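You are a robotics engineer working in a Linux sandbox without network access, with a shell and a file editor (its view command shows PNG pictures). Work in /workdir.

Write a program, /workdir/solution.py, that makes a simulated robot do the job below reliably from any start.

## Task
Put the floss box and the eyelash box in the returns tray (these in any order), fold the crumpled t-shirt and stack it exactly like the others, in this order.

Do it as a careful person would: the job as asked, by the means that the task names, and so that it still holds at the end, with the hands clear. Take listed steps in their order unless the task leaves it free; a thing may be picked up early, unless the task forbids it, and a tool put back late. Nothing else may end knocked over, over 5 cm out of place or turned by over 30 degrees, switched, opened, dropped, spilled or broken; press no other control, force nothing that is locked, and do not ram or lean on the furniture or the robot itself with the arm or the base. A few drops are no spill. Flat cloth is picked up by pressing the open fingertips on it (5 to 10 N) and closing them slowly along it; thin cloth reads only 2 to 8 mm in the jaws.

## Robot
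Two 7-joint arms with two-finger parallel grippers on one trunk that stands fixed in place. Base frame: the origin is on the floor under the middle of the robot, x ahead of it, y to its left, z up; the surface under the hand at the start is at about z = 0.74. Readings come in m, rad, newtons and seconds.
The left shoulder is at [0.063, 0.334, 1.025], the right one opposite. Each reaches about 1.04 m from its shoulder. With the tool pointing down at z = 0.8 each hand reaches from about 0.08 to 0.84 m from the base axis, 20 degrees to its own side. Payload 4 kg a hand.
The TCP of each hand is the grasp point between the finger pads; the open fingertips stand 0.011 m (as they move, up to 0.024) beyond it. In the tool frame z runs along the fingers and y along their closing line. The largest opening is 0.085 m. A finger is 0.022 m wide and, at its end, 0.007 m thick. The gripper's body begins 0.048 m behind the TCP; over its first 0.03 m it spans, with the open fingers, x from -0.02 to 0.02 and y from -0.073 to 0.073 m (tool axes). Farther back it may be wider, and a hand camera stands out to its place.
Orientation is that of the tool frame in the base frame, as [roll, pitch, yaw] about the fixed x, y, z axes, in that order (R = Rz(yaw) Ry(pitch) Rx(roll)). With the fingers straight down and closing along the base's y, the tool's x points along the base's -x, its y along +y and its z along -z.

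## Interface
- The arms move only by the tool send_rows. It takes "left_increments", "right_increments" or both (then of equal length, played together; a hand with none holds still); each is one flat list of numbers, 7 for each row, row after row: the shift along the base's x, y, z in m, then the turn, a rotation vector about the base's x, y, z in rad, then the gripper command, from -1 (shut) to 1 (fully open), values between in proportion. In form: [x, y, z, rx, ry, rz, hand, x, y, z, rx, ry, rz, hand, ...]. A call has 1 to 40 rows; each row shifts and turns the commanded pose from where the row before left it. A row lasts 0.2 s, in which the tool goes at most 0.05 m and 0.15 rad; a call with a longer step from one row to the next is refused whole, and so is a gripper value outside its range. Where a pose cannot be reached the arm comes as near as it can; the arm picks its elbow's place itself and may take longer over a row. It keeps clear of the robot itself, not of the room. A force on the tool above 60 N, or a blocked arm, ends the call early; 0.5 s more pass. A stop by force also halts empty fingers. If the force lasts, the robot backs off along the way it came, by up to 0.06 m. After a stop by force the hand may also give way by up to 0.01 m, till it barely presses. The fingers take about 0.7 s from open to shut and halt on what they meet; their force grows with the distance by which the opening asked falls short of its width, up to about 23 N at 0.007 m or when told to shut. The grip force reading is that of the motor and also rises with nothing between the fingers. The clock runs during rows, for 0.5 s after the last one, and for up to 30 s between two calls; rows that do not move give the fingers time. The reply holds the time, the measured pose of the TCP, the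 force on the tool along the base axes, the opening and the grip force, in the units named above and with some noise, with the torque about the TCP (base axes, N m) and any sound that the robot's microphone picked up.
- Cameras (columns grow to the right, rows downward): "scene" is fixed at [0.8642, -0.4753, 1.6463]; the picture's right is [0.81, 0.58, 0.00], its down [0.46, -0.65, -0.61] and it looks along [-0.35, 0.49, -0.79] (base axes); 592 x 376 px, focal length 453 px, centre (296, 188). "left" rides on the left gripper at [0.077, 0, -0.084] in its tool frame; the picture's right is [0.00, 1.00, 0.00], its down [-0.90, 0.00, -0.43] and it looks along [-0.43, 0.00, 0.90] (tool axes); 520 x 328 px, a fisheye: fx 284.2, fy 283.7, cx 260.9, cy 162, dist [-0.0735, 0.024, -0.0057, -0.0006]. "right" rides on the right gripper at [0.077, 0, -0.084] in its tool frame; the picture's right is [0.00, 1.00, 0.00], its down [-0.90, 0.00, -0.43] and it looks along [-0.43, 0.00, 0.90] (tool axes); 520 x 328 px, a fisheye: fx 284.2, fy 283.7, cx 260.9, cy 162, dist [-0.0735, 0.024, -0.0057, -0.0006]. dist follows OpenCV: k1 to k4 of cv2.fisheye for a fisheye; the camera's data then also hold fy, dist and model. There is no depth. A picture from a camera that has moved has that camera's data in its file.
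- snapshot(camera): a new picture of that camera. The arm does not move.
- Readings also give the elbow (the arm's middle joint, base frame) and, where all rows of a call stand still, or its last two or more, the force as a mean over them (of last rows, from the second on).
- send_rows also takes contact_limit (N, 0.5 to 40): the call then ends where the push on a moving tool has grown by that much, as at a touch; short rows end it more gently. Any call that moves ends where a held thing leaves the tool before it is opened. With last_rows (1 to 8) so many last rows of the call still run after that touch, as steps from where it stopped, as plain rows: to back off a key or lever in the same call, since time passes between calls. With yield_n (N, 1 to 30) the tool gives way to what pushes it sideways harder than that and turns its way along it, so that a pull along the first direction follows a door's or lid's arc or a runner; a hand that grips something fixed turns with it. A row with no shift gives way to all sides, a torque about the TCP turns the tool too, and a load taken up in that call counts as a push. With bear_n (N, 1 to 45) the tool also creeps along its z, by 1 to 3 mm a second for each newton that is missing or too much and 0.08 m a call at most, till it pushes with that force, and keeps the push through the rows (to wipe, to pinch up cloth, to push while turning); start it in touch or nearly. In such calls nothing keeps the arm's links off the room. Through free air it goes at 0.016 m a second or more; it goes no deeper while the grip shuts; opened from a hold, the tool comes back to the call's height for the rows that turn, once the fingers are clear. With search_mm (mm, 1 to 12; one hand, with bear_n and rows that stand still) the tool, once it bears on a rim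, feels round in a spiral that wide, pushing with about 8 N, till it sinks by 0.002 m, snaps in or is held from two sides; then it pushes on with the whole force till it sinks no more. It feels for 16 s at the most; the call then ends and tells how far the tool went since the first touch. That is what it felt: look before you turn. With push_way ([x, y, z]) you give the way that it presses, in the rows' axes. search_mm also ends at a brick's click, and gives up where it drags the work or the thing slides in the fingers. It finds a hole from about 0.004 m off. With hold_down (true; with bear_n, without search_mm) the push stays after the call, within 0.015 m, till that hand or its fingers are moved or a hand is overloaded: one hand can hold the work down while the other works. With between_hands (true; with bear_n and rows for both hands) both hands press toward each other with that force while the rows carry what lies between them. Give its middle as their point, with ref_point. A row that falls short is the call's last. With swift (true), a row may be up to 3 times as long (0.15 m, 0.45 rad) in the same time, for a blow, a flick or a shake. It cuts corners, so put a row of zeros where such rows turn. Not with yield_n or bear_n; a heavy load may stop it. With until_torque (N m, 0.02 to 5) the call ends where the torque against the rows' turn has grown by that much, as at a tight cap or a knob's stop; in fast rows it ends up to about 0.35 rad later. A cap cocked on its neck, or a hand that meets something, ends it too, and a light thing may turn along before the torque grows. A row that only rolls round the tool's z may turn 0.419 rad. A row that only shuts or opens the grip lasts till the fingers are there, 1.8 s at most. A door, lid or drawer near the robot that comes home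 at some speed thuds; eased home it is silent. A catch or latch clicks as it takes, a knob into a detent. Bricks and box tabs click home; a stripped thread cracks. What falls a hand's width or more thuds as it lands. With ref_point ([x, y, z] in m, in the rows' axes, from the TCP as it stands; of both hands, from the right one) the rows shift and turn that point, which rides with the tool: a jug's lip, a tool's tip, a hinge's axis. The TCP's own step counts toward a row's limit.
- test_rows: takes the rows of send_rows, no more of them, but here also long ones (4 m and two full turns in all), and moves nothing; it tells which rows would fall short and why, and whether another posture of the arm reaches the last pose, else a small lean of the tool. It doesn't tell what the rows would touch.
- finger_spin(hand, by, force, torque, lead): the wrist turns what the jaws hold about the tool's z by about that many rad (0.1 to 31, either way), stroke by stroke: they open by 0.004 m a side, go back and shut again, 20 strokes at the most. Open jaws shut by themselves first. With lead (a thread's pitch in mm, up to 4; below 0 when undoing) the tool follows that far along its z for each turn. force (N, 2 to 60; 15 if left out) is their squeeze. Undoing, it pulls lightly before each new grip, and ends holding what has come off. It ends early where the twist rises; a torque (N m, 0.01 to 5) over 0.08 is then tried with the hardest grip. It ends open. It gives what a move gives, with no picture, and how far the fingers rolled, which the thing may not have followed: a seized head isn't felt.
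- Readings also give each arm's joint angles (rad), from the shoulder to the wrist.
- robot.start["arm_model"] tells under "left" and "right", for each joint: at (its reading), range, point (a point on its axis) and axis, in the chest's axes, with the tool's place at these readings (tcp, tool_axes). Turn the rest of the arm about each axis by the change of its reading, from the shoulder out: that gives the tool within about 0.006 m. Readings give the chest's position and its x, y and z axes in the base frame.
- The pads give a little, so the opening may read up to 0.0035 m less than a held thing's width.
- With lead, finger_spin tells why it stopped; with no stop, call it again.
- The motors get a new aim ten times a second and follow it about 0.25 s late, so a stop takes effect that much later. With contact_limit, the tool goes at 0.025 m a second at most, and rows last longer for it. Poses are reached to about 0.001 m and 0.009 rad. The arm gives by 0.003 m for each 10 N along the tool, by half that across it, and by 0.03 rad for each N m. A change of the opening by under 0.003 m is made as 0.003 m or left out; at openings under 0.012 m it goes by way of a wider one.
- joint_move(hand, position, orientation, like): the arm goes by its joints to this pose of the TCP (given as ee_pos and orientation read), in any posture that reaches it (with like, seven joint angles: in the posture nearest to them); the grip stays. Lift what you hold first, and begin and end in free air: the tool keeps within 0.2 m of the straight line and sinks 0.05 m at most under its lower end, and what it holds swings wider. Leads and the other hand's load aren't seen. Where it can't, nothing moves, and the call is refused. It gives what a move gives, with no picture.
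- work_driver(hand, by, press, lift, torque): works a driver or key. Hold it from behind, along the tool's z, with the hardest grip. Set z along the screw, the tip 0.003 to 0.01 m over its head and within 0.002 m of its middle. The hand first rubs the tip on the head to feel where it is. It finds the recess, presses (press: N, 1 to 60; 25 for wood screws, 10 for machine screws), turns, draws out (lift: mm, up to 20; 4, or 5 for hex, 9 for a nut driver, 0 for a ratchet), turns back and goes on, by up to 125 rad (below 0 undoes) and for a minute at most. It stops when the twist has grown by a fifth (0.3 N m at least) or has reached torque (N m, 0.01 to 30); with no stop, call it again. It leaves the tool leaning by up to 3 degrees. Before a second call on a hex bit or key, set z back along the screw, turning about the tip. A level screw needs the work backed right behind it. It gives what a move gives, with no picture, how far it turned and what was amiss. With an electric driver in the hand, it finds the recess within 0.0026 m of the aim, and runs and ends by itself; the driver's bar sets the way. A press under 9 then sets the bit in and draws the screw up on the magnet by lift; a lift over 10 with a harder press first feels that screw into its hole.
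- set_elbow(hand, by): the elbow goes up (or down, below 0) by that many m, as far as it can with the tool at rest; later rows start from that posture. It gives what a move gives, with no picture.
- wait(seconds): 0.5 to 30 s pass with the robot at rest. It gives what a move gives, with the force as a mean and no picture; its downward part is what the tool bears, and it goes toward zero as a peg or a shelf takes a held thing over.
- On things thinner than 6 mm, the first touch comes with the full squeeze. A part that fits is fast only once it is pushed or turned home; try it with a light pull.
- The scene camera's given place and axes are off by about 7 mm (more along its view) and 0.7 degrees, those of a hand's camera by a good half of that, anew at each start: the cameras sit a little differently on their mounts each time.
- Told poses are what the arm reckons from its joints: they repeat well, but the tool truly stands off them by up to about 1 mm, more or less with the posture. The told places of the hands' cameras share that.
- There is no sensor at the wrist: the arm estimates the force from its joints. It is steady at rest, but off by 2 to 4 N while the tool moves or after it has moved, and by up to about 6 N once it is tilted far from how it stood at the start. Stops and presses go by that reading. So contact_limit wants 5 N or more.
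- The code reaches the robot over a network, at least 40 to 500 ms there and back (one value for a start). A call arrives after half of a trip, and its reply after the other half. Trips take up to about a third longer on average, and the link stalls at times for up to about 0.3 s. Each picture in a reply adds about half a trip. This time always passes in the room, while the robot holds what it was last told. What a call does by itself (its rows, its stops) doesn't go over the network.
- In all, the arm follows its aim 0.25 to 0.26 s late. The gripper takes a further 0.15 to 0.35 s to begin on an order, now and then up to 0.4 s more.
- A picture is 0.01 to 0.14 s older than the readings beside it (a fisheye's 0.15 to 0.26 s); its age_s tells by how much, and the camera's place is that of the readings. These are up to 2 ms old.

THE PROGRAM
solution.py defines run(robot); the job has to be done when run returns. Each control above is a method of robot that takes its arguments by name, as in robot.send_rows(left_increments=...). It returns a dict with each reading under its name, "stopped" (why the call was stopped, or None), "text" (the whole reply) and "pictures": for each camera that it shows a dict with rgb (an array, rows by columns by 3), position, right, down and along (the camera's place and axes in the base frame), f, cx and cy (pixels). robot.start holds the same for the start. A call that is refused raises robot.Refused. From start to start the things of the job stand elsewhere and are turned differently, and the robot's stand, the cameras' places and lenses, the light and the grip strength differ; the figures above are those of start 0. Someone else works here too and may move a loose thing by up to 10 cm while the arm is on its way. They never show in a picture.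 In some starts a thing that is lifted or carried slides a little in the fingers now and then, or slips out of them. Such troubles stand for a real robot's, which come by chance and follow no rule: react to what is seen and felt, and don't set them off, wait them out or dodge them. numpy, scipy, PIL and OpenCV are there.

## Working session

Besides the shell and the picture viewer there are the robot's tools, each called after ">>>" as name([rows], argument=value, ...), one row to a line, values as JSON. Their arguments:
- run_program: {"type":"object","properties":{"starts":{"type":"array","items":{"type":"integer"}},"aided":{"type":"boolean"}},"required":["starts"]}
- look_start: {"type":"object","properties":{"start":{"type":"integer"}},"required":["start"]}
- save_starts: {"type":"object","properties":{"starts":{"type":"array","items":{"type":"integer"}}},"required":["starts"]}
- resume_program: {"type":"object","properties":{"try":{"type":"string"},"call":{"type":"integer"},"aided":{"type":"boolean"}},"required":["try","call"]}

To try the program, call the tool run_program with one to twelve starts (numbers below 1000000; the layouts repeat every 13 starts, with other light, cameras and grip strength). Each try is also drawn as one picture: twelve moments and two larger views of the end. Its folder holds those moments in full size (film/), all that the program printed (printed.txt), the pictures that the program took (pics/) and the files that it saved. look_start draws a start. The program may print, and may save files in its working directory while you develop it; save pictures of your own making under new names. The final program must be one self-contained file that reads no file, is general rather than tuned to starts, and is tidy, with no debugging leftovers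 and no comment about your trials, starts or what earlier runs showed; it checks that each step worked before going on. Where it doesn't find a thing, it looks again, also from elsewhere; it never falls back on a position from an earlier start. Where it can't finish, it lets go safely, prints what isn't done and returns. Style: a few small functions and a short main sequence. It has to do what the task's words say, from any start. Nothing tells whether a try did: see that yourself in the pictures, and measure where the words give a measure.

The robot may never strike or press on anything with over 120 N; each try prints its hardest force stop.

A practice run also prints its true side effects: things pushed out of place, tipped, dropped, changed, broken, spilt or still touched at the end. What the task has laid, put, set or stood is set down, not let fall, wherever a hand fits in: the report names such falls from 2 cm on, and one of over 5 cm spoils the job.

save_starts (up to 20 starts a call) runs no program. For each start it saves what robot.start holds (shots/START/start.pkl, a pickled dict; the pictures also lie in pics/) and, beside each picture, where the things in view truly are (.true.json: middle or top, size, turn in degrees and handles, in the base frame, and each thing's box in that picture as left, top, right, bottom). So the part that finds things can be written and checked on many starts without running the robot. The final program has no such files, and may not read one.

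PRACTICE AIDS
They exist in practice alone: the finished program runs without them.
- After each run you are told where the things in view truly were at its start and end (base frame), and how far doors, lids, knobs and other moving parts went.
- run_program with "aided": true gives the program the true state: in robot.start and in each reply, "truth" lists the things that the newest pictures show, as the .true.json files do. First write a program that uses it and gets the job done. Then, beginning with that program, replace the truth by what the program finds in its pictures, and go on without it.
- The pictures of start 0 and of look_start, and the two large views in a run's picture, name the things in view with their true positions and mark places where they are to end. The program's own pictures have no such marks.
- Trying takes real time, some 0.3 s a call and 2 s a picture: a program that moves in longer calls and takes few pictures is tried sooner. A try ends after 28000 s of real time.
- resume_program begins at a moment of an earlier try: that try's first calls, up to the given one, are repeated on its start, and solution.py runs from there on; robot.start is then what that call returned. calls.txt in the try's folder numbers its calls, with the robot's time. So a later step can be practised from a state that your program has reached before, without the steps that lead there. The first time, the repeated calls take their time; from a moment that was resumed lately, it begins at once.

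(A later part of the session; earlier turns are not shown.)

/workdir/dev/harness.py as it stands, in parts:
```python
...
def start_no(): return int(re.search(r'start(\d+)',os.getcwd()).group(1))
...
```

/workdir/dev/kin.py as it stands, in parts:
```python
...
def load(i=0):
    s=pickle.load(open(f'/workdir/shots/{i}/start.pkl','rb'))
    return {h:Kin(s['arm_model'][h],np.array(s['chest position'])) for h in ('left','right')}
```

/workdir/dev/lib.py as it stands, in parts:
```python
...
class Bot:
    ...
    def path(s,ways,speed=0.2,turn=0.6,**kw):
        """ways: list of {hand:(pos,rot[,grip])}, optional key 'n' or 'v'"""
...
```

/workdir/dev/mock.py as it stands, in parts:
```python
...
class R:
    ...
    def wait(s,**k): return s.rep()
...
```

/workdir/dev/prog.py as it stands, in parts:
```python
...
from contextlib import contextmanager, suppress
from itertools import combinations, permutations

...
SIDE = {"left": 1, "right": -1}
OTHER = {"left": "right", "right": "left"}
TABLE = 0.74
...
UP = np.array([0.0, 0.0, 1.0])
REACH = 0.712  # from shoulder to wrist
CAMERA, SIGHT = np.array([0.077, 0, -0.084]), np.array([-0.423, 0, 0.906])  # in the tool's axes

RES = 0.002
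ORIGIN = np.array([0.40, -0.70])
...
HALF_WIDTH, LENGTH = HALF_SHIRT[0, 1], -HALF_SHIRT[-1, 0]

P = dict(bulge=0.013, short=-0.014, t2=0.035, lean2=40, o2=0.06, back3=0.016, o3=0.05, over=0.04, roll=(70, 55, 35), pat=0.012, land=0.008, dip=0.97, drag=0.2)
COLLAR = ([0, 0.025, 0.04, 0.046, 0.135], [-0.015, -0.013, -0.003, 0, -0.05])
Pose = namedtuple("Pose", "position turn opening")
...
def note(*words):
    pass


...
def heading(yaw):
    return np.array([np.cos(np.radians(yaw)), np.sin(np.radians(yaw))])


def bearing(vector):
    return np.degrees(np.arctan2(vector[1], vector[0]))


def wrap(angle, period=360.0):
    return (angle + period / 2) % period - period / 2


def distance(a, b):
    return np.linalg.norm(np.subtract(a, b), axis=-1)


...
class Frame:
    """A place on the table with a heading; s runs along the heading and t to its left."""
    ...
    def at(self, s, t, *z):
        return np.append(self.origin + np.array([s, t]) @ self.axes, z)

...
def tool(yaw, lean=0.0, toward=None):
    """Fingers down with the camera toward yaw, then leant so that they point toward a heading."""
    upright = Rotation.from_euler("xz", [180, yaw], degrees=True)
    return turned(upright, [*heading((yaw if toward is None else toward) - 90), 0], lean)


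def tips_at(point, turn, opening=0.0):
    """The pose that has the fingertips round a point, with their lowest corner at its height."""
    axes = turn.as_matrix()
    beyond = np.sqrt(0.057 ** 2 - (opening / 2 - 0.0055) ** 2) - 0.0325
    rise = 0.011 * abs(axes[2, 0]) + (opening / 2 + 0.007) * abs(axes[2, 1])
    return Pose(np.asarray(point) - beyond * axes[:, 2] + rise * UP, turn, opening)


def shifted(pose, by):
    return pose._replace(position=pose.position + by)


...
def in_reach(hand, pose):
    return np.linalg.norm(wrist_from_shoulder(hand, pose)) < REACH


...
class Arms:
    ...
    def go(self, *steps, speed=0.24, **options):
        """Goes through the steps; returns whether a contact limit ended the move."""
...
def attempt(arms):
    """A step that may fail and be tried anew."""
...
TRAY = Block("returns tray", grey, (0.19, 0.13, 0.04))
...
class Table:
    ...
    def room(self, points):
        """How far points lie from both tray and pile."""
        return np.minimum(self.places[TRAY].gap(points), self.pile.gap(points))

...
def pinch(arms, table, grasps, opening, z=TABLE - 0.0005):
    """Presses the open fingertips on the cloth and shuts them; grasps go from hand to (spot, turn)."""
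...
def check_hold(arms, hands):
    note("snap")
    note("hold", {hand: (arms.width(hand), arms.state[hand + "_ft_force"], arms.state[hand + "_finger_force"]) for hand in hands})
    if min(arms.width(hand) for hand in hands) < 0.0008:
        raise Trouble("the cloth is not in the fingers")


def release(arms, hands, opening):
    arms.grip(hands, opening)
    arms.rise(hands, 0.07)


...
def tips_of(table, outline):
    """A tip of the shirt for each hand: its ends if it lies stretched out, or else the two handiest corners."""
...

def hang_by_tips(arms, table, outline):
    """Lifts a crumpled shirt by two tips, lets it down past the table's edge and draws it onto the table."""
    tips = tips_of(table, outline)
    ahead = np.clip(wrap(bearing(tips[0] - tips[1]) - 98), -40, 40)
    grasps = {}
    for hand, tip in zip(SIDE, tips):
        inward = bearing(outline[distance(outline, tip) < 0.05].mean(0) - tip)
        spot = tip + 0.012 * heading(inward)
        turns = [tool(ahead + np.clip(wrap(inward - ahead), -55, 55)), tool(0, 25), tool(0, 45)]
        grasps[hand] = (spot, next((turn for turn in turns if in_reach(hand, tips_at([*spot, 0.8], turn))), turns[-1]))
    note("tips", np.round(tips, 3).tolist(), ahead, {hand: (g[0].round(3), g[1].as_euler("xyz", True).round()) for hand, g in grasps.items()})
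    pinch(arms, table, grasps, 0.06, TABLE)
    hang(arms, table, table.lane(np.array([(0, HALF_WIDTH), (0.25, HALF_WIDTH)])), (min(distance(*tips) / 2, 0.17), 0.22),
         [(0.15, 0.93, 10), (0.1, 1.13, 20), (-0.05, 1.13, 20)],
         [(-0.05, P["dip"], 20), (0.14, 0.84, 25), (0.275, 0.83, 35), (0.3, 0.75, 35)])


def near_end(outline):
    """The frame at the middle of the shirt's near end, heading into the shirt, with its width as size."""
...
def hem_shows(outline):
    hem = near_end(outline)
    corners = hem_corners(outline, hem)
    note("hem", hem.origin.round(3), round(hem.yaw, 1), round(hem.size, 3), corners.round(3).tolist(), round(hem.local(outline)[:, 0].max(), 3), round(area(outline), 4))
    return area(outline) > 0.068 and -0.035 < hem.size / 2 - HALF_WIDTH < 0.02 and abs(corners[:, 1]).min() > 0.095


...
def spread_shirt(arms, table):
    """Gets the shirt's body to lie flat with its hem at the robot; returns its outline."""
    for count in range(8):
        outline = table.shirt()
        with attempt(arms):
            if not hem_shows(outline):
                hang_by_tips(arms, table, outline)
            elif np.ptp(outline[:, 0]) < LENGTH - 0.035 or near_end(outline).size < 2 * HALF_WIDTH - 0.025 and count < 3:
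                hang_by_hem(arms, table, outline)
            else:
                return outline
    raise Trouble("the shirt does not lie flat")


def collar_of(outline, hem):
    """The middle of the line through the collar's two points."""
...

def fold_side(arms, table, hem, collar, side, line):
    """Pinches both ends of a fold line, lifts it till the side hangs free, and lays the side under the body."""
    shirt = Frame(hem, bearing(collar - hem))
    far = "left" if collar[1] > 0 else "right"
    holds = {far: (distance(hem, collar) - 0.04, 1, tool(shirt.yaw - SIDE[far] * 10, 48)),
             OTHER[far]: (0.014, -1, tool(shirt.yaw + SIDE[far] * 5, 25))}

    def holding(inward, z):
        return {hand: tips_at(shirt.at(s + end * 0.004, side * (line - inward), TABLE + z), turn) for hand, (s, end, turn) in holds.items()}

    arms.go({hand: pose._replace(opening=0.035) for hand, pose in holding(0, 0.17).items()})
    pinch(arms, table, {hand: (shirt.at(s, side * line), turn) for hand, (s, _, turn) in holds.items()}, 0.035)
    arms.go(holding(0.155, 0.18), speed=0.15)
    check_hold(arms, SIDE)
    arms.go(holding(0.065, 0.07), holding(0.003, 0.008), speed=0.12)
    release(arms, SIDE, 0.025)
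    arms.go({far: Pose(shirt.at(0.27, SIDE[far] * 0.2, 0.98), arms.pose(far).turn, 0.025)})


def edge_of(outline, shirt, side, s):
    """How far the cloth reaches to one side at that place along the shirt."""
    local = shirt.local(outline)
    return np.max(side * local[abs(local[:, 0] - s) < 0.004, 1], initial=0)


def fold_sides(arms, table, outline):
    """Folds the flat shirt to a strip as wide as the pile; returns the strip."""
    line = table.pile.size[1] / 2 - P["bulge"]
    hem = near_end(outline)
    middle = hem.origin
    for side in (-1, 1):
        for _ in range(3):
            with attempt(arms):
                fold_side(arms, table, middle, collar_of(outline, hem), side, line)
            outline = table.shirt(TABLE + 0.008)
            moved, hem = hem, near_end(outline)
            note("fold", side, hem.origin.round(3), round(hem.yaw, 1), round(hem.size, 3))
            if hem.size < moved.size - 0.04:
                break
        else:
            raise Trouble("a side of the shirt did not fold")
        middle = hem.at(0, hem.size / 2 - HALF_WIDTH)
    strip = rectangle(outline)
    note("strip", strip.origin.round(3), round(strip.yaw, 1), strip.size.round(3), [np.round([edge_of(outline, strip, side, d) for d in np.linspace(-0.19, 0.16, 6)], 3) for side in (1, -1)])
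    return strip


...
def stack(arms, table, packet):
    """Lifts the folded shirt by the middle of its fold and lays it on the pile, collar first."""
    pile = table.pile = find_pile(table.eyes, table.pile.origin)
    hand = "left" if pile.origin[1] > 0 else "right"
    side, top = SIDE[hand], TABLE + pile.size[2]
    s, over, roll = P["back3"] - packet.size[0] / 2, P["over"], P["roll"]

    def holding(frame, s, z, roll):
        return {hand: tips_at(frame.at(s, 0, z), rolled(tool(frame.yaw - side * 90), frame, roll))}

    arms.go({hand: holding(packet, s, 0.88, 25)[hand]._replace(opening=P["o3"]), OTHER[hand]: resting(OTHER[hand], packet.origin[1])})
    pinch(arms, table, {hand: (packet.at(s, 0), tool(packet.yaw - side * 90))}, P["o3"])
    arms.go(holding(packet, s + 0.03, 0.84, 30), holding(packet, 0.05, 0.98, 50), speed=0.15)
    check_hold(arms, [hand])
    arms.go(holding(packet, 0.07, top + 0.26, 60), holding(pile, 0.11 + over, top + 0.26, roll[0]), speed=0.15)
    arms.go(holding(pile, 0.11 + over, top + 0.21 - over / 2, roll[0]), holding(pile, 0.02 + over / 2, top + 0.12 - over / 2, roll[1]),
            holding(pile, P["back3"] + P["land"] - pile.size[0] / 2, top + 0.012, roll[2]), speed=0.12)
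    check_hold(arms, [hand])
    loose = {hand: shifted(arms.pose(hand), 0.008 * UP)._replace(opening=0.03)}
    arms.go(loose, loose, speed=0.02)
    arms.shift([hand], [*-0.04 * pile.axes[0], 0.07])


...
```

View /workdir/tmp/z.png

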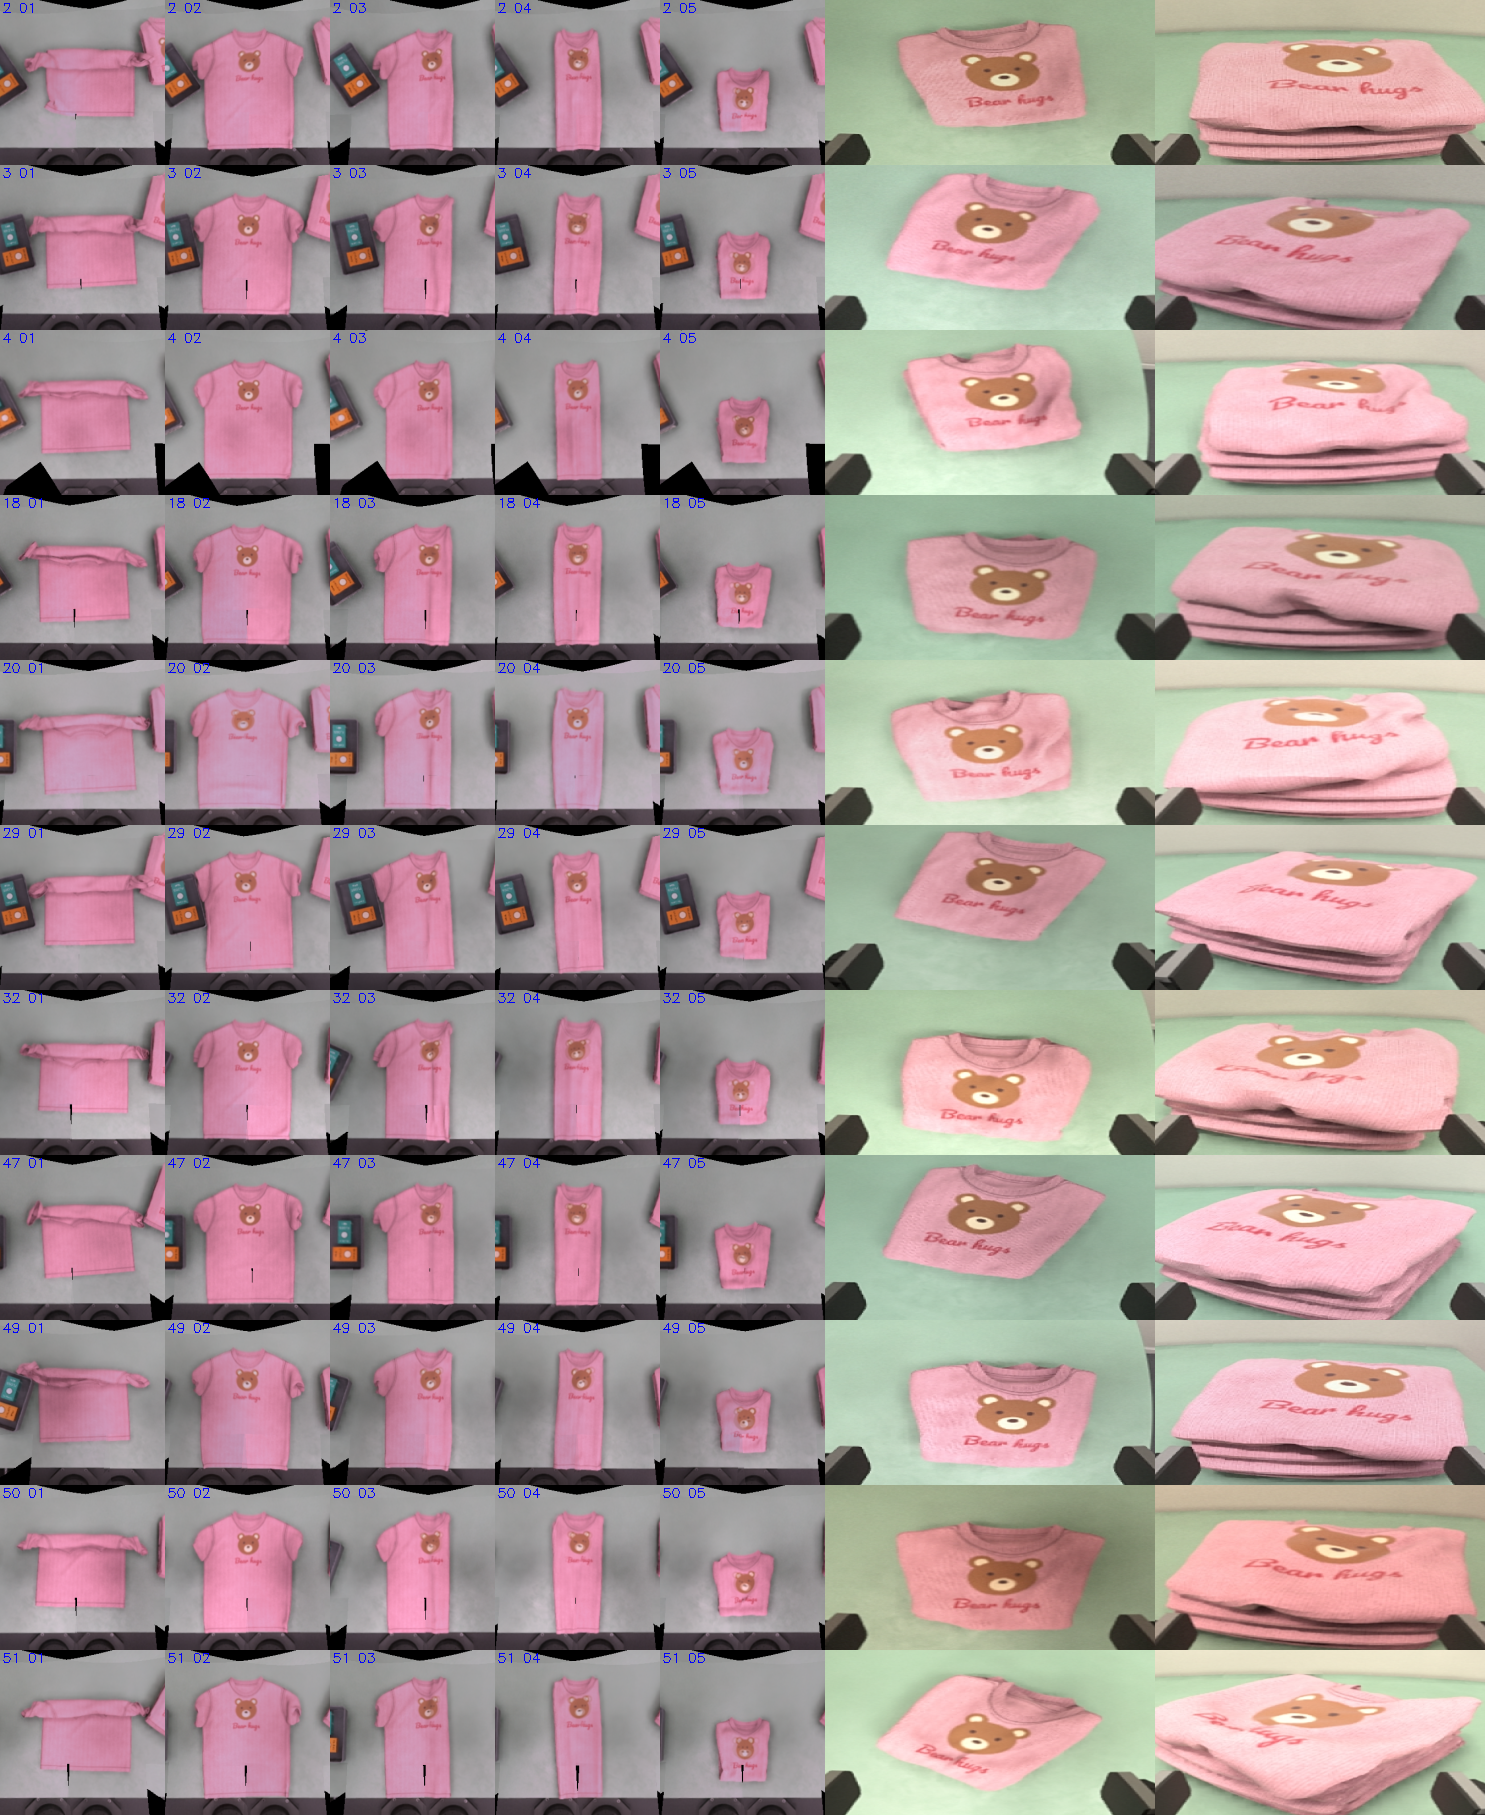

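```bash
cd /workdir; for s in 2 3 4 18 20 29 32 47 49 50 51; do echo "== $s $(grep -m1 '\] pile' runs/035_start$s/log.txt | cut -d']' -f3-4)"; grep '\] hem \|\] fold \|\] strip\|\] packet\|\] hang\|missed' runs/035_start$s/log.txt | sed 1,2d | sed -E 's/^\[[0-9]+ [0-9]+s\] //; s/array//g; s/([0-9]\.[0-9]{3})[0-9]+/\1/g; s/0\.([0-9]{3})/\1/g' | tr '\n' '|' | cut -c1-600; echo; done
```

```text
== 2  11.3 [0.223 0.182] 0.801 [0.099 0.107
hem [615 039] -4.6 319 [[0.02, 163], [014, -163]] 252 081|hang (150, 145) 145|hem [498 083] 0.8 0.32 [[-004, 151], [-002, -153]] 435 139|fold -1 [496 117] -0.6 232|fold 1 [493 079] 1.1 164|strip [711 0.08 ] 1.0 [446 172] [([085, 084, 084, 083, 084, 085]), ([077, 084, 084, 083, 0.08 , 077])]|packet [676 0.08 ] -0.9 [224 194] 889 [174 174 0.18  182 186 186 0.19  0.19 ]|

== 3  -15.9 [0.223 0.182] 0.801 [0.101 0.107
hem [597 022] 2.9 325 [[001, 161], [005, -164]] 265 086|hang (150, 145) 145|hem [495 065] -1.4 321 [[005, 155], [002, -153]] 438 139|fold -1 [496 097] -3.5 241|fold 1 [495 064] -1.4 164|strip [713 054] -2.2 [445 174] [([082, 085, 086, 084, 085, 084]), ([082, 081, 085, 086, 083, 077])]|packet [674 053] -0.1 [238 0.2  ] 852 [174 176 178 182 186 188 188 192]|

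== 4  13.0 [0.225 0.182] 0.795 [0.1   0.108
hem [ 597 -011] 2.2 321 [[002, 161], [003, -161]] 263 087|hang (149, 145) 145|hem [ 502 -021] -0.8 319 [[-002, 141], [-004, -145]] 429 136|fold -1 [498 004] -1.0 0.24|fold 1 [ 494 -035] 1.5 162|strip [ 0.71 -0.03] 1.5 [437 167] [([083, 081, 081, 081, 081, 0.08 ]), ([079, 081, 081, 081, 083, 081])]|packet [ 675 -029] -0.6 [233 192] 859 [162 168 174 176 182 178 188 182]|

== 18  4.4 [0.224 0.183] 0.798 [0.1   0.108
hem [ 582 -008] 2.1 324 [[002, 162], [004, -163]] 293 092|hang (150, 145) 145|hem [498 034] -0.5 322 [[-001, 154], [-002, -156]] 434 139|fold -1 [498 064] -2.4 238|fold 1 [495 027] 1.7 163|strip [713 026] 0.0 [448 178] [([084, 086, 088, 088, 088, 082]), ([078, 078, 082, 084, 086, 088])]|packet [682 0.02 ] -3.4 [0.22  207] 868 [0.17  176 0.18  184 192 0.2   202 202]|

== 20  2.4 [0.221 0.182] 0.798 [0.1   0.107
hem [ 558 -011] 3.1 331 [[001, 165], [001, -166]] 293 097|hang (153, 145) 145|hem [504 022] 0.0 0.32 [[-006, 154], [-006, -154]] 432 141|fold -1 [501 0.05 ] -1.9 238|fold 1 [496 017] -0.9 172|strip [714 016] -1.5 [447 189] [([079, 085, 089, 093, 093, 086]), ([085, 091, 091, 093, 092, 0.09 ])]|packet [671 017] 0.3 [236 224] 851 [186 192 198 0.2   202 0.21  218 222]|

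== 29  -15.5 [0.226 0.184] 0.792 [0.102 0.109
hem [604 032] 0.7 325 [[002, 164], [004, -162]] 251 083|hang (151, 145) 145|hem [513 068] 3.0 313 [[-003, 156], [-001, -154]] 431 135|fold -1 [0.51  095] 2.8 244|fold 1 [508 0.06 ] 5.7 166|strip [721 075] 2.4 [444 175] [([079, 084, 086, 085, 082, 085]), ([085, 086, 085, 086, 085, 086])]|packet [675 073] 0.9 [239 197] 873 [174 174 176 0.18  184 0.19  194 194]|

== 32  -6.3 [0.222 0.183] 0.798 [0.1   0.107
hem [595 039] -1.4 322 [[003, 162], [001, -161]] 251 084|hang (149, 145) 145|hem [494 087] -1.1 317 [[001, 155], [0.0, -153]] 437 137|fold -1 [495 122] -4.0 0.23|fold 1 [492 0.08 ] 0.0 172|strip [712 078] -0.7 [449 178] [([084, 087, 088, 087, 085, 0.08 ]), ([088, 085, 086, 087, 085, 084])]|packet [677 075] -0.7 [219 202] 903 [178 178 0.18  188 192 198 0.2   0.2  ]|

== 47  -21.0 [0.222 0.181] 0.804 [0.1   0.107
hem [604 017] 4.6 325 [[002, 163], [001, -162]] 281 085|hang (150, 145) 145|hem [501 086] 1.2 318 [[-002, 152], [002, -156]] 434 138|fold -1 [497 116] -1.0 238|fold 1 [492 086] 0.0 0.16|strip [713 083] 0.0 [444 172] [([081, 083, 083, 085, 085, 083]), ([073, 079, 081, 085, 083, 085])]|packet [673 085] 0.9 [235 206] 839 [172 174 176 184 186 192 0.2   0.2  ]|

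== 49  5.7 [0.222 0.183] 0.798 [0.1   0.107
hem [ 599 -0.01 ] 1.8 326 [[0.0, 162], [002, -164]] 295 092|hang (151, 145) 145|hem [ 0.5  -0.09] -1.8 321 [[-007, 148], [-005, -154]] 436 141|fold -1 [ 501 -064] -2.7 239|fold 1 [ 494 -092] -2.0 171|strip [ 712 -0.1  ] -2.0 [442 177] [([086, 086, 085, 083, 079, 078]), ([085, 086, 086, 085, 083, 0.08 ])]|packet [ 676 -0.1  ] 1.3 [232 201] 841 [0.17  172 0.17  178 184 188 194 198]|

== 50  -4.1 [0.224 0.184] 0.795 [0.1   0.108
hem [597 0.   ] -1.1 321 [[0.0, 162], [001, -158]] 265 089|hang (148, 145) 145|hem [504 017] 0.7 312 [[-002, 153], [-004, -147]] 439 137|fold -1 [0.5   044] 0.0 224|fold 1 [499 008] 2.0 161|strip [718 0.01 ] 0.0 [446 186] [([078, 084, 088, 0.09 , 0.09 , 0.09 ]), ([078, 082, 086, 088, 088, 0.09 ])]|packet [682 011] 0.9 [229 225] 823 [182 184 186 192 0.2   212 0.22  222]|

== 51  -31.0 [0.224 0.184] 0.795 [0.101 0.108
hem [ 0.6   -006] -1.8 326 [[003, 164], [001, -162]] 262 088|hang (151, 145) 145|hem [505 053] 1.4 313 [[-006, 152], [-005, -148]] 435 137|fold -1 [504 0.08 ] 1.5 234|fold 1 [501 043] 4.1 161|strip [0.72  054] 3.0 [446 174] [([082, 085, 085, 085, 086, 084]), ([078, 0.08 , 084, 085, 085, 083])]|packet [682 055] 0.5 [214 0.2  ] 891 [174 178 0.18  0.18  182 186 192 198]|
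```

```bash
cd /workdir; python3 - <<'E'
s=open('dev/prog.py').read()
def sub(a,b,new):
    global s
    i=s.index(a); j=s.index(b,i) if b else len(s)
    s=s[:i]+new+s[j:]
s=s.replace('import combinations, permutations','import combinations, permutations, product')
s=s.replace("# in the tool's axes\n","# in the tool's axes\nFINGERS = [*product((-0.011, 0.011), (-0.037, 0.037), [0.02]), *product((-0.02, 0.02), np.linspace(-0.065, 0.065, 5), [-0.035])]\n",1)
sub('def hang_by_tips(','    note("tips"','''def tip_grasp(table, hand, outline, tip, ahead):
    """The spot and turn for pinching a tip, as square to it as reach and the things beside it allow."""
    inward = bearing(outline[distance(outline, tip) < 0.05].mean(0) - tip)
    wish = ahead + np.clip(wrap(inward - ahead), -55, 55)

    def cost(choice):
        inset, twist, lean = choice
        pose = tips_at([*tip + inset * heading(inward), TABLE], tool(wish + twist, lean), 0.06)
        cramped = max(0, 0.008 - table.room(pose.position + pose.turn.apply(FINGERS)).min())
        return not in_reach(hand, shifted(pose, 0.06 * UP)), 300 * cramped + 30 * inset + abs(twist) / 60 + lean / 45

    inset, twist, lean = min(product((0.012, 0.024, 0.036), range(-90, 91, 10), (0, 12, 25, 45)), key=cost)
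    note("tip", hand, inset, round(wish), twist, lean)
    return tip + inset * heading(inward), tool(wish + twist, lean)


def hang_by_tips(arms, table, outline):
    """Lifts a crumpled shirt by two tips, lets it down past the table's edge and draws it onto the table."""
    tips = tips_of(table, outline)
    ahead = np.clip(wrap(bearing(tips[0] - tips[1]) - 98), -40, 40)
    grasps = {hand: tip_grasp(table, hand, outline, tip, ahead) for hand, tip in zip(SIDE, tips)}
''')
s=s.replace('''        outline = table.shirt()
        with attempt(arms):
            if not hem_shows(outline):
                hang_by_tips(arms, table, outline)
            elif np.ptp(outline[:, 0]) < LENGTH - 0.035 or near_end(outline).size < 2 * HALF_WIDTH - 0.025 and count < 3:
''','''        outline = table.shirt()
        hem = near_end(outline)
        with attempt(arms):
            if not hem_shows(outline):
                hang_by_tips(arms, table, outline)
            elif distance(collar_of(outline, hem), hem.origin) < LENGTH - 0.04 or (hem.size < 2 * HALF_WIDTH - 0.025 and count < 3):
''')
sub('def fold_side(','def edge_of(','''def fold_side(arms, table, hem, collar, side):
    """Pinches both ends of a fold line, lifts it till the side hangs free, and lays the side under the body."""
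    shirt = Frame(hem, bearing(collar - hem))
    far = "left" if collar[1] > 0 else "right"
    half = table.pile.size[1] / 2
    holds = {far: (distance(hem, collar) - 0.04, half - P["lines"][1], 0.004, tool(shirt.yaw - SIDE[far] * 10, 48)),
             OTHER[far]: (0.014, half - P["lines"][0], -0.004, tool(shirt.yaw + SIDE[far] * 5, 25))}

    def holding(inward, z):
        return {hand: tips_at(shirt.at(s + taut, side * (t - inward), TABLE + z), turn) for hand, (s, t, taut, turn) in holds.items()}

    arms.go({hand: pose._replace(opening=0.035) for hand, pose in holding(0, 0.17).items()})
    pinch(arms, table, {hand: (shirt.at(s, side * t), turn) for hand, (s, t, _, turn) in holds.items()}, 0.035)
    arms.go(holding(P["swing"], 0.18), speed=0.15)
    check_hold(arms, SIDE)
    arms.go(holding(0.065, 0.07), holding(0.003, 0.008), speed=0.12)
    release(arms, SIDE, 0.025)
    arms.go({far: Pose(shirt.at(0.27, SIDE[far] * 0.2, 0.98), arms.pose(far).turn, 0.025)})


''')
s=s.replace('''    line = table.pile.size[1] / 2 - P["bulge"]
''','').replace('collar_of(outline, hem), side, line)','collar_of(outline, hem), side)')
s=s.replace('P = dict(bulge=0.013,','P = dict(lines=(0.004, 0.02), swing=0.15, settle=2,')
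s=s.replace('''holding(pile, 0.11 + over, top + 0.26, roll[0]), speed=0.15)
''','''holding(pile, 0.11 + over, top + 0.26, roll[0]), speed=0.15)
    arms.robot.wait(seconds=P["settle"])
''')
open('dev/prog.py','w').write(s)
E
python3 - <<'E'
import sys,glob,re; sys.path.insert(0,'/workdir/dev')
import prog,numpy as np
for r in sorted(glob.glob('/workdir/runs/03[45]_*'),key=lambda r:int(r.split('start')[-1])%13):
    try: o=np.load(r+'/top00.npy')
    except: continue
    log=open(r+'/log.txt').read(); num=lambda l:[float(x) for x in re.findall(r'-?\d+\.?\d*(?:e-?\d+)?',l)]
    t=object.__new__(prog.Table)
    p=num(re.search(r'\] pile (.*)',log).group(1)); t.pile=prog.Frame(p[:2],p[2],(p[3],p[4],0.06))
    p=num(re.findall(r'fit returns tray (.*)',log)[-1]); t.places={prog.TRAY:prog.Frame(p[1:3],p[3],prog.TRAY.size)}
    out=[]; prog.note=lambda *a: out.append(a[2:])
    tips=prog.tips_of(t,o); ahead=np.clip(prog.wrap(prog.bearing(tips[0]-tips[1])-98),-40,40)
    for h,tip in zip(prog.SIDE,tips): prog.tip_grasp(t,h,o,tip,ahead)
    print(r[14:],int(r.split('start')[-1])%13,out)
E
cd /workdir; python3 dev/mock.py 034_start9 | tail -2
```

```text
034_start13 0 [(0.012, -18, 0, 0), (0.012, 56, 0, 0)]
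035_start14 1 [(0.012, 4, 0, 0), (0.012, 86, -10, 12)]
034_start14 1 [(0.012, 6, 0, 0), (0.012, 86, -10, 12)]
034_start2 2 [(0.012, -22, 0, 0), (0.012, 62, 0, 0)]
035_start2 2 [(0.012, -16, 0, 0), (0.012, 62, 0, 0)]
035_start29 3 [(0.012, -35, 0, 0), (0.012, 46, 0, 0)]
035_start3 3 [(0.012, -33, 0, 0), (0.012, 46, 0, 0)]
034_start3 3 [(0.012, -34, 0, 0), (0.012, 46, 0, 0)]
035_start4 4 [(0.012, -42, 0, 0), (0.012, 50, 0, 0)]
034_start4 4 [(0.012, -45, 0, 0), (0.012, 50, 0, 0)]
035_start18 5 [(0.012, 3, 0, 0), (0.012, 79, 0, 0)]
034_start18 5 [(0.012, 5, 0, 0), (0.012, 79, 0, 0)]
034_start6 6 [(0.012, -30, 0, 0), (0.012, 50, 0, 0)]
035_start32 6 [(0.012, -40, 0, 0), (0.012, 49, 0, 0)]
035_start20 7 [(0.012, -13, 0, 0), (0.012, 60, 0, 0)]
034_start21 8 [(0.012, -27, 0, 0), (0.012, 47, 0, 0)]
035_start47 8 [(0.012, -32, 0, 0), (0.012, 46, 0, 0)]
034_start9 9 [(0.012, -5, 0, 0), (0.012, 75, 0, 0)]
035_start49 10 [(0.012, -18, 0, 0), (0.012, 65, 0, 0)]
034_start10 10 [(0.012, -5, 0, 0), (0.012, 66, 0, 0)]
035_start50 11 [(0.012, -12, 0, 0), (0.012, 66, 0, 0)]
034_start25 12 [(0.012, -11, 0, 0), (0.012, 61, 0, 0)]
035_start51 12 [(0.012, -12, 0, 0), (0.012, 61, 0, 0)]
```

```bash
cd /workdir; cat > solution.py <<'E'
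import sys; sys.path.insert(0,'/workdir/dev')
import prog, harness
prog.SNAPS=True
S=[14,27,31,33,36,37,38,41,43,60,260,269]
k=S.index(harness.start_no())
A=[dict(lines=(0.004,0.02)),dict(lines=(0.004,0.025),swing=0.145),dict(lines=(0.008,0.019))]
prog.P.update(A[k%3])
def run(robot):
    harness.go(robot,prog)
E
```

```text
(no output)
```

>>> run_program(starts=[14,27,31,33,36,37,38,41,43,60,260,269], aided=true)

```text
start 14: the program ran to its end; ended at 275 s after 161 calls; force stops 0; side effects: none; picture: runs/036_start14/film.png
truly, at the start (base frame, m): floss box middle [0.56, 0.291, 0.752], turned -7.0 degrees; returns top [0.754, 0.329, 0.744], turned -75.0 degrees; eyelash box middle [0.607, -0.238, 0.75], turned 172.0 degrees; pink t-shirt middle [0.715, 0.03, 0.752], its own corners (two of the hem, then the upper outer ends) [[0.812, 0.156, 0.763], [0.667, 0.007, 0.771], [0.78, -0.206, 0.741], [0.568, 0.048, 0.753]], the middle of its top edge [0.769, 0.047, 0.742], 42% lying open; returns tray middle [0.754, 0.329, 0.76], turned -75.0 degrees
truly, at the end (base frame, m): floss box middle [0.791, 0.345, 0.756], turned 105.0 degrees; returns top [0.754, 0.329, 0.744], turned -75.0 degrees; eyelash box middle [0.715, 0.323, 0.754], turned -164.0 degrees; pink t-shirt middle [0.809, -0.354, 0.817], its own corners (two of the hem, then the upper outer ends) [[0.897, -0.348, 0.805], [0.867, -0.387, 0.816], [0.879, -0.367, 0.817], [0.863, -0.397, 0.822]], the middle of its top edge [0.904, -0.404, 0.804], 27% lying open; folded pink t-shirt middle [0.821, -0.352, 0.792], turned -107.0 degrees; folded pink t-shirt middle [0.819, -0.355, 0.771], turned -106.0 degrees; folded pink t-shirt middle [0.823, -0.36, 0.75], turned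 -108.0 degrees; returns tray middle [0.754, 0.329, 0.76], turned -75.0 degrees

start 27: the program ran to its end; ended at 647 s after 373 calls; force stops 0; side effects: none; picture: runs/036_start27/film.png
truly, at the start (base frame, m): floss box middle [0.56, 0.291, 0.752], turned -7.0 degrees; returns top [0.754, 0.329, 0.744], turned -75.0 degrees; eyelash box middle [0.607, -0.238, 0.75], turned 172.0 degrees; pink t-shirt middle [0.715, 0.03, 0.752], its own corners (two of the hem, then the upper outer ends) [[0.812, 0.156, 0.763], [0.667, 0.007, 0.771], [0.78, -0.206, 0.741], [0.568, 0.048, 0.753]], the middle of its top edge [0.769, 0.047, 0.742], 42% lying open; returns tray middle [0.754, 0.329, 0.76], turned -75.0 degrees; folded pink t-shirt middle [0.821, -0.352, 0.792], turned -107.0 degrees; folded pink t-shirt middle [0.819, -0.355, 0.771], turned -106.0 degrees; folded pink t-shirt middle [0.823, -0.36, 0.75], turned -108.0 degrees
truly, at the end (base frame, m): floss box middle [0.794, 0.34, 0.756], turned 105.0 degrees; returns top [0.754, 0.329, 0.744], turned -75.0 degrees; eyelash box middle [0.716, 0.316, 0.754], turned -165.0 degrees; pink t-shirt middle [0.701, -0.153, 0.777], its own corners (two of the hem, then the upper outer ends) [[0.622, -0.103, 0.741], [0.707, -0.145, 0.75], [0.763, -0.145, 0.741], [0.691, -0.121, 0.789]], the middle of its top edge [0.651, -0.168, 0.747], 16% lying open; folded pink t-shirt middle [0.826, -0.355, 0.792], turned -105.0 degrees; folded pink t-shirt middle [0.82, -0.356, 0.771], turned -105.0 degrees; folded pink t-shirt middle [0.823, -0.361, 0.75], turned -108.0 degrees; returns tray middle [0.754, 0.329, 0.76], turned -75.0 degrees
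Trying again: the floss box is not in the fingers
Trying again: a side of the shirt did not fold
Trying again: the shirt does not lie flat
Trying again: a hand did not reach its place
Trying again: a hand did not reach its place
Not done: t-shirt folded and stacked (the shirt did not get onto the pile)

start 31: the program ran to its end; ended at 743 s after 382 calls; force stops 0; side effects: none; picture: runs/036_start31/film.png
truly, at the start (base frame, m): floss box middle [0.583, 0.322, 0.752], turned -11.0 degrees; returns top [0.747, 0.352, 0.744], turned -57.0 degrees; eyelash box middle [0.573, -0.231, 0.75], turned -143.0 degrees; pink t-shirt middle [0.677, 0.02, 0.752], its own corners (two of the hem, then the upper outer ends) [[0.791, 0.131, 0.763], [0.626, 0.004, 0.771], [0.708, -0.222, 0.741], [0.533, 0.058, 0.753]], the middle of its top edge [0.732, 0.03, 0.742], 42% lying open; returns tray middle [0.747, 0.352, 0.76], turned -57.0 degrees; folded pink t-shirt middle [0.808, -0.348, 0.792], turned -87.0 degrees; folded pink t-shirt middle [0.809, -0.345, 0.771], turned -86.0 degrees
truly, at the end (base frame, m): floss box middle [0.779, 0.376, 0.756], turned 123.0 degrees; returns top [0.747, 0.352, 0.744], turned -57.0 degrees; eyelash box middle [0.712, 0.332, 0.754], turned -146.0 degrees; pink t-shirt middle [0.789, -0.341, 0.816], its own corners (two of the hem, then the upper outer ends) [[0.845, -0.329, 0.809], [0.921, -0.391, 0.811], [0.735, -0.365, 0.821], [0.897, -0.315, 0.81]], the middle of its top edge [0.897, -0.378, 0.804], 27% lying open; folded pink t-shirt middle [0.808, -0.348, 0.792], turned -87.0 degrees; folded pink t-shirt middle [0.809, -0.345, 0.771], turned -86.0 degrees; folded pink t-shirt middle [0.816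, -0.352, 0.75], turned -89.0 degrees; returns tray middle [0.747, 0.352, 0.76], turned -57.0 degrees
Trying again: the folded shirt is not of the pile's size
Trying again: a move was stopped: stopped in row 7 (left hand): the held thing left the tool; the commanded pose is now the measured one
Trying again: the shirt does not lie flat
Trying again: a hand did not reach its place
Trying again: a hand did not reach its place

start 33: the program ran to its end; ended at 309 s after 161 calls; force stops 0; side effects: none; picture: runs/036_start33/film.png
truly, at the start (base frame, m): floss box middle [0.569, 0.292, 0.752], turned -9.0 degrees; returns top [0.726, 0.322, 0.744], turned -91.0 degrees; eyelash box middle [0.625, -0.354, 0.75], turned -159.0 degrees; pink t-shirt middle [0.698, 0.085, 0.752], its own corners (two of the hem, then the upper outer ends) [[0.841, 0.155, 0.763], [0.645, 0.086, 0.771], [0.652, -0.155, 0.741], [0.574, 0.167, 0.753]], the middle of its top edge [0.754, 0.077, 0.742], 42% lying open; returns tray middle [0.726, 0.322, 0.76], turned -91.0 degrees
truly, at the end (base frame, m): floss box middle [0.763, 0.322, 0.756], turned 90.0 degrees; returns top [0.726, 0.322, 0.744], turned -91.0 degrees; eyelash box middle [0.686, 0.323, 0.754], turned -180.0 degrees; pink t-shirt middle [0.804, -0.31, 0.817], its own corners (two of the hem, then the upper outer ends) [[0.883, -0.266, 0.805], [0.887, -0.344, 0.804], [0.827, -0.328, 0.831], [0.852, -0.353, 0.824]], the middle of its top edge [0.914, -0.323, 0.804], 25% lying open; folded pink t-shirt middle [0.821, -0.31, 0.792], turned -88.0 degrees; folded pink t-shirt middle [0.822, -0.308, 0.771], turned -87.0 degrees; folded pink t-shirt middle [0.827, -0.315, 0.75], turned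 -90.0 degrees; returns tray middle [0.726, 0.322, 0.76], turned -91.0 degrees

start 36: the program ran to its end; ended at 284 s after 161 calls; force stops 0; side effects: none; picture: runs/036_start36/film.png
truly, at the start (base frame, m): floss box middle [0.578, 0.235, 0.752], turned -15.0 degrees; returns top [0.739, 0.258, 0.744], turned -108.0 degrees; eyelash box middle [0.573, -0.362, 0.75], turned 164.0 degrees; pink t-shirt middle [0.743, -0.013, 0.752], its own corners (two of the hem, then the upper outer ends) [[0.876, 0.074, 0.763], [0.69, -0.019, 0.771], [0.726, -0.257, 0.741], [0.61, 0.053, 0.753]], the middle of its top edge [0.799, -0.015, 0.742], 42% lying open; returns tray middle [0.739, 0.258, 0.76], turned -108.0 degrees
truly, at the end (base frame, m): floss box middle [0.78, 0.244, 0.756], turned 73.0 degrees; returns top [0.739, 0.258, 0.744], turned -108.0 degrees; eyelash box middle [0.703, 0.269, 0.754], turned -18.0 degrees; pink t-shirt middle [0.742, -0.457, 0.817], its own corners (two of the hem, then the upper outer ends) [[0.816, -0.425, 0.807], [0.802, -0.469, 0.809], [0.784, -0.49, 0.826], [0.783, -0.485, 0.829]], the middle of its top edge [0.855, -0.434, 0.804], 27% lying open; folded pink t-shirt middle [0.76, -0.456, 0.792], turned -85.0 degrees; folded pink t-shirt middle [0.761, -0.452, 0.771], turned -84.0 degrees; folded pink t-shirt middle [0.768, -0.459, 0.75], turned -87.0 degrees; returns tray middle [0.739, 0.258, 0.76], turned -108.0 degrees

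start 37: the program ran to its end; ended at 287 s after 161 calls; force stops 0; side effects: none; picture: runs/036_start37/film.png
truly, at the start (base frame, m): floss box middle [0.565, 0.236, 0.752], turned 15.0 degrees; returns top [0.745, 0.4, 0.744], turned -109.0 degrees; eyelash box middle [0.614, -0.287, 0.75], turned -179.0 degrees; pink t-shirt middle [0.701, 0.024, 0.752], its own corners (two of the hem, then the upper outer ends) [[0.836, 0.109, 0.762], [0.648, 0.019, 0.771], [0.68, -0.219, 0.741], [0.568, 0.092, 0.753]], the middle of its top edge [0.757, 0.022, 0.742], 42% lying open; returns tray middle [0.745, 0.4, 0.76], turned -109.0 degrees
truly, at the end (base frame, m): floss box middle [0.783, 0.391, 0.756], turned 71.0 degrees; returns top [0.745, 0.4, 0.744], turned -109.0 degrees; eyelash box middle [0.708, 0.416, 0.754], turned -18.0 degrees; pink t-shirt middle [0.784, -0.371, 0.815], its own corners (two of the hem, then the upper outer ends) [[0.849, -0.353, 0.812], [0.839, -0.384, 0.807], [0.837, -0.356, 0.824], [0.853, -0.389, 0.819]], the middle of its top edge [0.896, -0.394, 0.804], 28% lying open; folded pink t-shirt middle [0.807, -0.368, 0.792], turned -95.0 degrees; folded pink t-shirt middle [0.806, -0.371, 0.771], turned -93.0 degrees; folded pink t-shirt middle [0.811, -0.379, 0.75], turned -96.0 degrees; returns tray middle [0.745, 0.4, 0.76], turned -109.0 degrees

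start 38: the program ran to its end; ended at 292 s after 161 calls; force stops 0; side effects: none; picture: runs/036_start38/film.png
truly, at the start (base frame, m): floss box middle [0.604, 0.231, 0.752], turned -15.0 degrees; returns top [0.728, 0.4, 0.744], turned -92.0 degrees; eyelash box middle [0.571, -0.399, 0.75], turned 153.0 degrees; pink t-shirt middle [0.658, 0.046, 0.752], its own corners (two of the hem, then the upper outer ends) [[0.799, 0.119, 0.763], [0.604, 0.045, 0.771], [0.617, -0.196, 0.741], [0.532, 0.124, 0.753]], the middle of its top edge [0.713, 0.039, 0.742], 42% lying open; returns tray middle [0.728, 0.4, 0.76], turned -92.0 degrees; folded pink t-shirt middle [0.829, -0.346, 0.792], turned -122.0 degrees; folded pink t-shirt middle [0.826, -0.341, 0.771], turned -121.0 degrees
truly, at the end (base frame, m): floss box middle [0.769, 0.401, 0.756], turned 88.0 degrees; returns top [0.728, 0.4, 0.744], turned -92.0 degrees; eyelash box middle [0.688, 0.407, 0.754], turned 178.0 degrees; pink t-shirt middle [0.813, -0.334, 0.816], its own corners (two of the hem, then the upper outer ends) [[0.894, -0.344, 0.807], [0.871, -0.38, 0.813], [0.868, -0.323, 0.822], [0.843, -0.387, 0.825]], the middle of its top edge [0.899, -0.403, 0.804], 27% lying open; folded pink t-shirt middle [0.829, -0.346, 0.792], turned -122.0 degrees; folded pink t-shirt middle [0.826, -0.341, 0.771], turned -121.0 degrees; folded pink t-shirt middle [0.828, -0.349, 0.75], turned -123.0 degrees; returns tray middle [0.728, 0.4, 0.76], turned -92.0 degrees

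start 41: the program ran to its end; ended at 704 s after 353 calls; force stops 0; side effects: none; picture: runs/036_start41/film.png
truly, at the start (base frame, m): floss box middle [0.573, 0.348, 0.752], turned 25.0 degrees; returns top [0.758, 0.358, 0.744], turned -56.0 degrees; eyelash box middle [0.572, -0.317, 0.75], turned -167.0 degrees; pink t-shirt middle [0.672, 0.094, 0.752], its own corners (two of the hem, then the upper outer ends) [[0.812, 0.171, 0.763], [0.619, 0.092, 0.771], [0.637, -0.148, 0.741], [0.544, 0.169, 0.753]], the middle of its top edge [0.728, 0.088, 0.742], 42% lying open; returns tray middle [0.758, 0.358, 0.76], turned -56.0 degrees
truly, at the end (base frame, m): floss box middle [0.792, 0.383, 0.756], turned 124.0 degrees; returns top [0.758, 0.358, 0.744], turned -56.0 degrees; eyelash box middle [0.727, 0.338, 0.754], turned -145.0 degrees; pink t-shirt middle [0.836, -0.238, 0.816], its own corners (two of the hem, then the upper outer ends) [[0.959, -0.258, 0.83], [0.856, -0.217, 0.815], [0.958, -0.166, 0.816], [0.772, -0.251, 0.809]], the middle of its top edge [0.962, -0.27, 0.807], 28% lying open; folded pink t-shirt middle [0.853, -0.244, 0.792], turned -81.0 degrees; folded pink t-shirt middle [0.85, -0.238, 0.771], turned -79.0 degrees; folded pink t-shirt middle [0.857, -0.242, 0.75], turned -81.0 degrees; returns tray middle [0.758, 0.358, 0.76], turned -56.0 degrees
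Trying again: the folded shirt is not of the pile's size
Trying again: the shirt does not lie flat
Trying again: a hand did not reach its place

start 43: the program ran to its end; ended at 322 s after 161 calls; force stops 0; side effects: none; picture: runs/036_start43/film.png
truly, at the start (base frame, m): floss box middle [0.588, 0.247, 0.752], turned -18.0 degrees; returns top [0.753, 0.304, 0.744], turned -64.0 degrees; eyelash box middle [0.616, -0.31, 0.75], turned 159.0 degrees; pink t-shirt middle [0.743, 0.032, 0.752], its own corners (two of the hem, then the upper outer ends) [[0.894, 0.083, 0.762], [0.69, 0.04, 0.771], [0.666, -0.2, 0.741], [0.63, 0.129, 0.753]], the middle of its top edge [0.797, 0.017, 0.742], 42% lying open; returns tray middle [0.753, 0.304, 0.76], turned -64.0 degrees
truly, at the end (base frame, m): floss box middle [0.79, 0.321, 0.756], turned 116.0 degrees; returns top [0.753, 0.304, 0.744], turned -64.0 degrees; eyelash box middle [0.72, 0.287, 0.754], turned -154.0 degrees; pink t-shirt middle [0.834, -0.41, 0.817], its own corners (two of the hem, then the upper outer ends) [[0.905, -0.381, 0.817], [0.913, -0.405, 0.812], [0.887, -0.368, 0.814], [0.9, -0.409, 0.825]], the middle of its top edge [0.95, -0.403, 0.804], 26% lying open; folded pink t-shirt middle [0.856, -0.404, 0.792], turned -79.0 degrees; folded pink t-shirt middle [0.856, -0.399, 0.771], turned -78.0 degrees; folded pink t-shirt middle [0.864, -0.403, 0.75], turned -81.0 degrees; returns tray middle [0.753, 0.304, 0.76], turned -64.0 degrees

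start 60: the program ran to its end; ended at 343 s after 161 calls; force stops 0; side effects: none; picture: runs/036_start60/film.png
truly, at the start (base frame, m): floss box middle [0.552, 0.221, 0.752], turned -20.0 degrees; returns top [0.719, 0.387, 0.744], turned -89.0 degrees; eyelash box middle [0.6, -0.345, 0.75], turned -172.0 degrees; pink t-shirt middle [0.77, 0.035, 0.752], its own corners (two of the hem, then the upper outer ends) [[0.924, 0.075, 0.763], [0.717, 0.046, 0.771], [0.677, -0.191, 0.741], [0.664, 0.14, 0.753]], the middle of its top edge [0.822, 0.016, 0.742], 42% lying open; returns tray middle [0.719, 0.387, 0.76], turned -89.0 degrees
truly, at the end (base frame, m): floss box middle [0.757, 0.391, 0.756], turned 90.0 degrees; returns top [0.719, 0.387, 0.744], turned -89.0 degrees; eyelash box middle [0.681, 0.389, 0.754], turned -179.0 degrees; pink t-shirt middle [0.855, -0.279, 0.815], its own corners (two of the hem, then the upper outer ends) [[0.952, -0.28, 0.81], [0.923, -0.292, 0.819], [0.917, -0.282, 0.821], [0.913, -0.325, 0.814]], the middle of its top edge [0.954, -0.341, 0.804], 28% lying open; folded pink t-shirt middle [0.865, -0.284, 0.792], turned -112.0 degrees; folded pink t-shirt middle [0.862, -0.283, 0.771], turned -111.0 degrees; folded pink t-shirt middle [0.866, -0.289, 0.75], turned -113.0 degrees; returns tray middle [0.719, 0.387, 0.76], turned -89.0 degrees

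start 260: the program ran to its end; ended at 360 s after 175 calls; force stops 0; side effects: none; picture: runs/036_start260/film.png
truly, at the start (base frame, m): floss box middle [0.592, 0.32, 0.752], turned 15.0 degrees; returns top [0.767, 0.358, 0.744], turned -89.0 degrees; eyelash box middle [0.583, -0.277, 0.75], turned -165.0 degrees; pink t-shirt middle [0.746, 0.118, 0.752], its own corners (two of the hem, then the upper outer ends) [[0.893, 0.18, 0.762], [0.693, 0.121, 0.771], [0.688, -0.119, 0.741], [0.626, 0.206, 0.753]], the middle of its top edge [0.801, 0.107, 0.742], 42% lying open; folded pink t-shirt middle [0.824, -0.273, 0.792], turned -111.0 degrees; folded pink t-shirt middle [0.821, -0.273, 0.771], turned -110.0 degrees; returns tray middle [0.767, 0.358, 0.76], turned -89.0 degrees; folded pink t-shirt middle [0.825, -0.278, 0.75], turned -112.0 degrees
truly, at the end (base frame, m): floss box middle [0.807, 0.361, 0.756], turned 92.0 degrees; returns top [0.767, 0.358, 0.744], turned -89.0 degrees; eyelash box middle [0.729, 0.363, 0.754], turned -179.0 degrees; pink t-shirt middle [0.803, -0.27, 0.817], its own corners (two of the hem, then the upper outer ends) [[0.869, -0.276, 0.812], [0.852, -0.313, 0.813], [0.864, -0.252, 0.824], [0.84, -0.332, 0.816]], the middle of its top edge [0.906, -0.315, 0.805], 27% lying open; folded pink t-shirt middle [0.824, -0.273, 0.792], turned -111.0 degrees; folded pink t-shirt middle [0.821, -0.273, 0.771], turned -110.0 degrees; folded pink t-shirt middle [0.825, -0.278, 0.75], turned -112.0 degrees; returns tray middle [0.767, 0.358, 0.76], turned -89.0 degrees
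Trying again: the eyelash box is not in the fingers

start 269: the program ran to its end; ended at 363 s after 161 calls; force stops 0; side effects: none; picture: runs/036_start269/film.png
truly, at the start (base frame, m): floss box middle [0.563, 0.392, 0.752], turned 8.0 degrees; returns top [0.753, 0.48, 0.744], turned -81.0 degrees; eyelash box middle [0.567, -0.233, 0.75], turned 164.0 degrees; pink t-shirt middle [0.652, 0.161, 0.752], its own corners (two of the hem, then the upper outer ends) [[0.773, 0.264, 0.763], [0.6, 0.148, 0.771], [0.666, -0.083, 0.741], [0.511, 0.209, 0.753]], the middle of its top edge [0.708, 0.166, 0.742], 41% lying open; returns tray middle [0.753, 0.48, 0.76], turned -81.0 degrees
truly, at the end (base frame, m): floss box middle [0.79, 0.484, 0.756], turned 99.0 degrees; returns top [0.753, 0.48, 0.744], turned -81.0 degrees; eyelash box middle [0.712, 0.475, 0.754], turned -172.0 degrees; pink t-shirt middle [0.838, -0.27, 0.816], its own corners (two of the hem, then the upper outer ends) [[0.887, -0.214, 0.804], [0.883, -0.234, 0.809], [0.876, -0.222, 0.803], [0.91, -0.267, 0.817]], the middle of its top edge [0.921, -0.186, 0.804], 29% lying open; folded pink t-shirt middle [0.845, -0.267, 0.792], turned -56.0 degrees; folded pink t-shirt middle [0.843, -0.272, 0.771], turned -55.0 degrees; folded pink t-shirt middle [0.852, -0.274, 0.75], turned -57.0 degrees; returns tray middle [0.753, 0.48, 0.76], turned -81.0 degrees
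```

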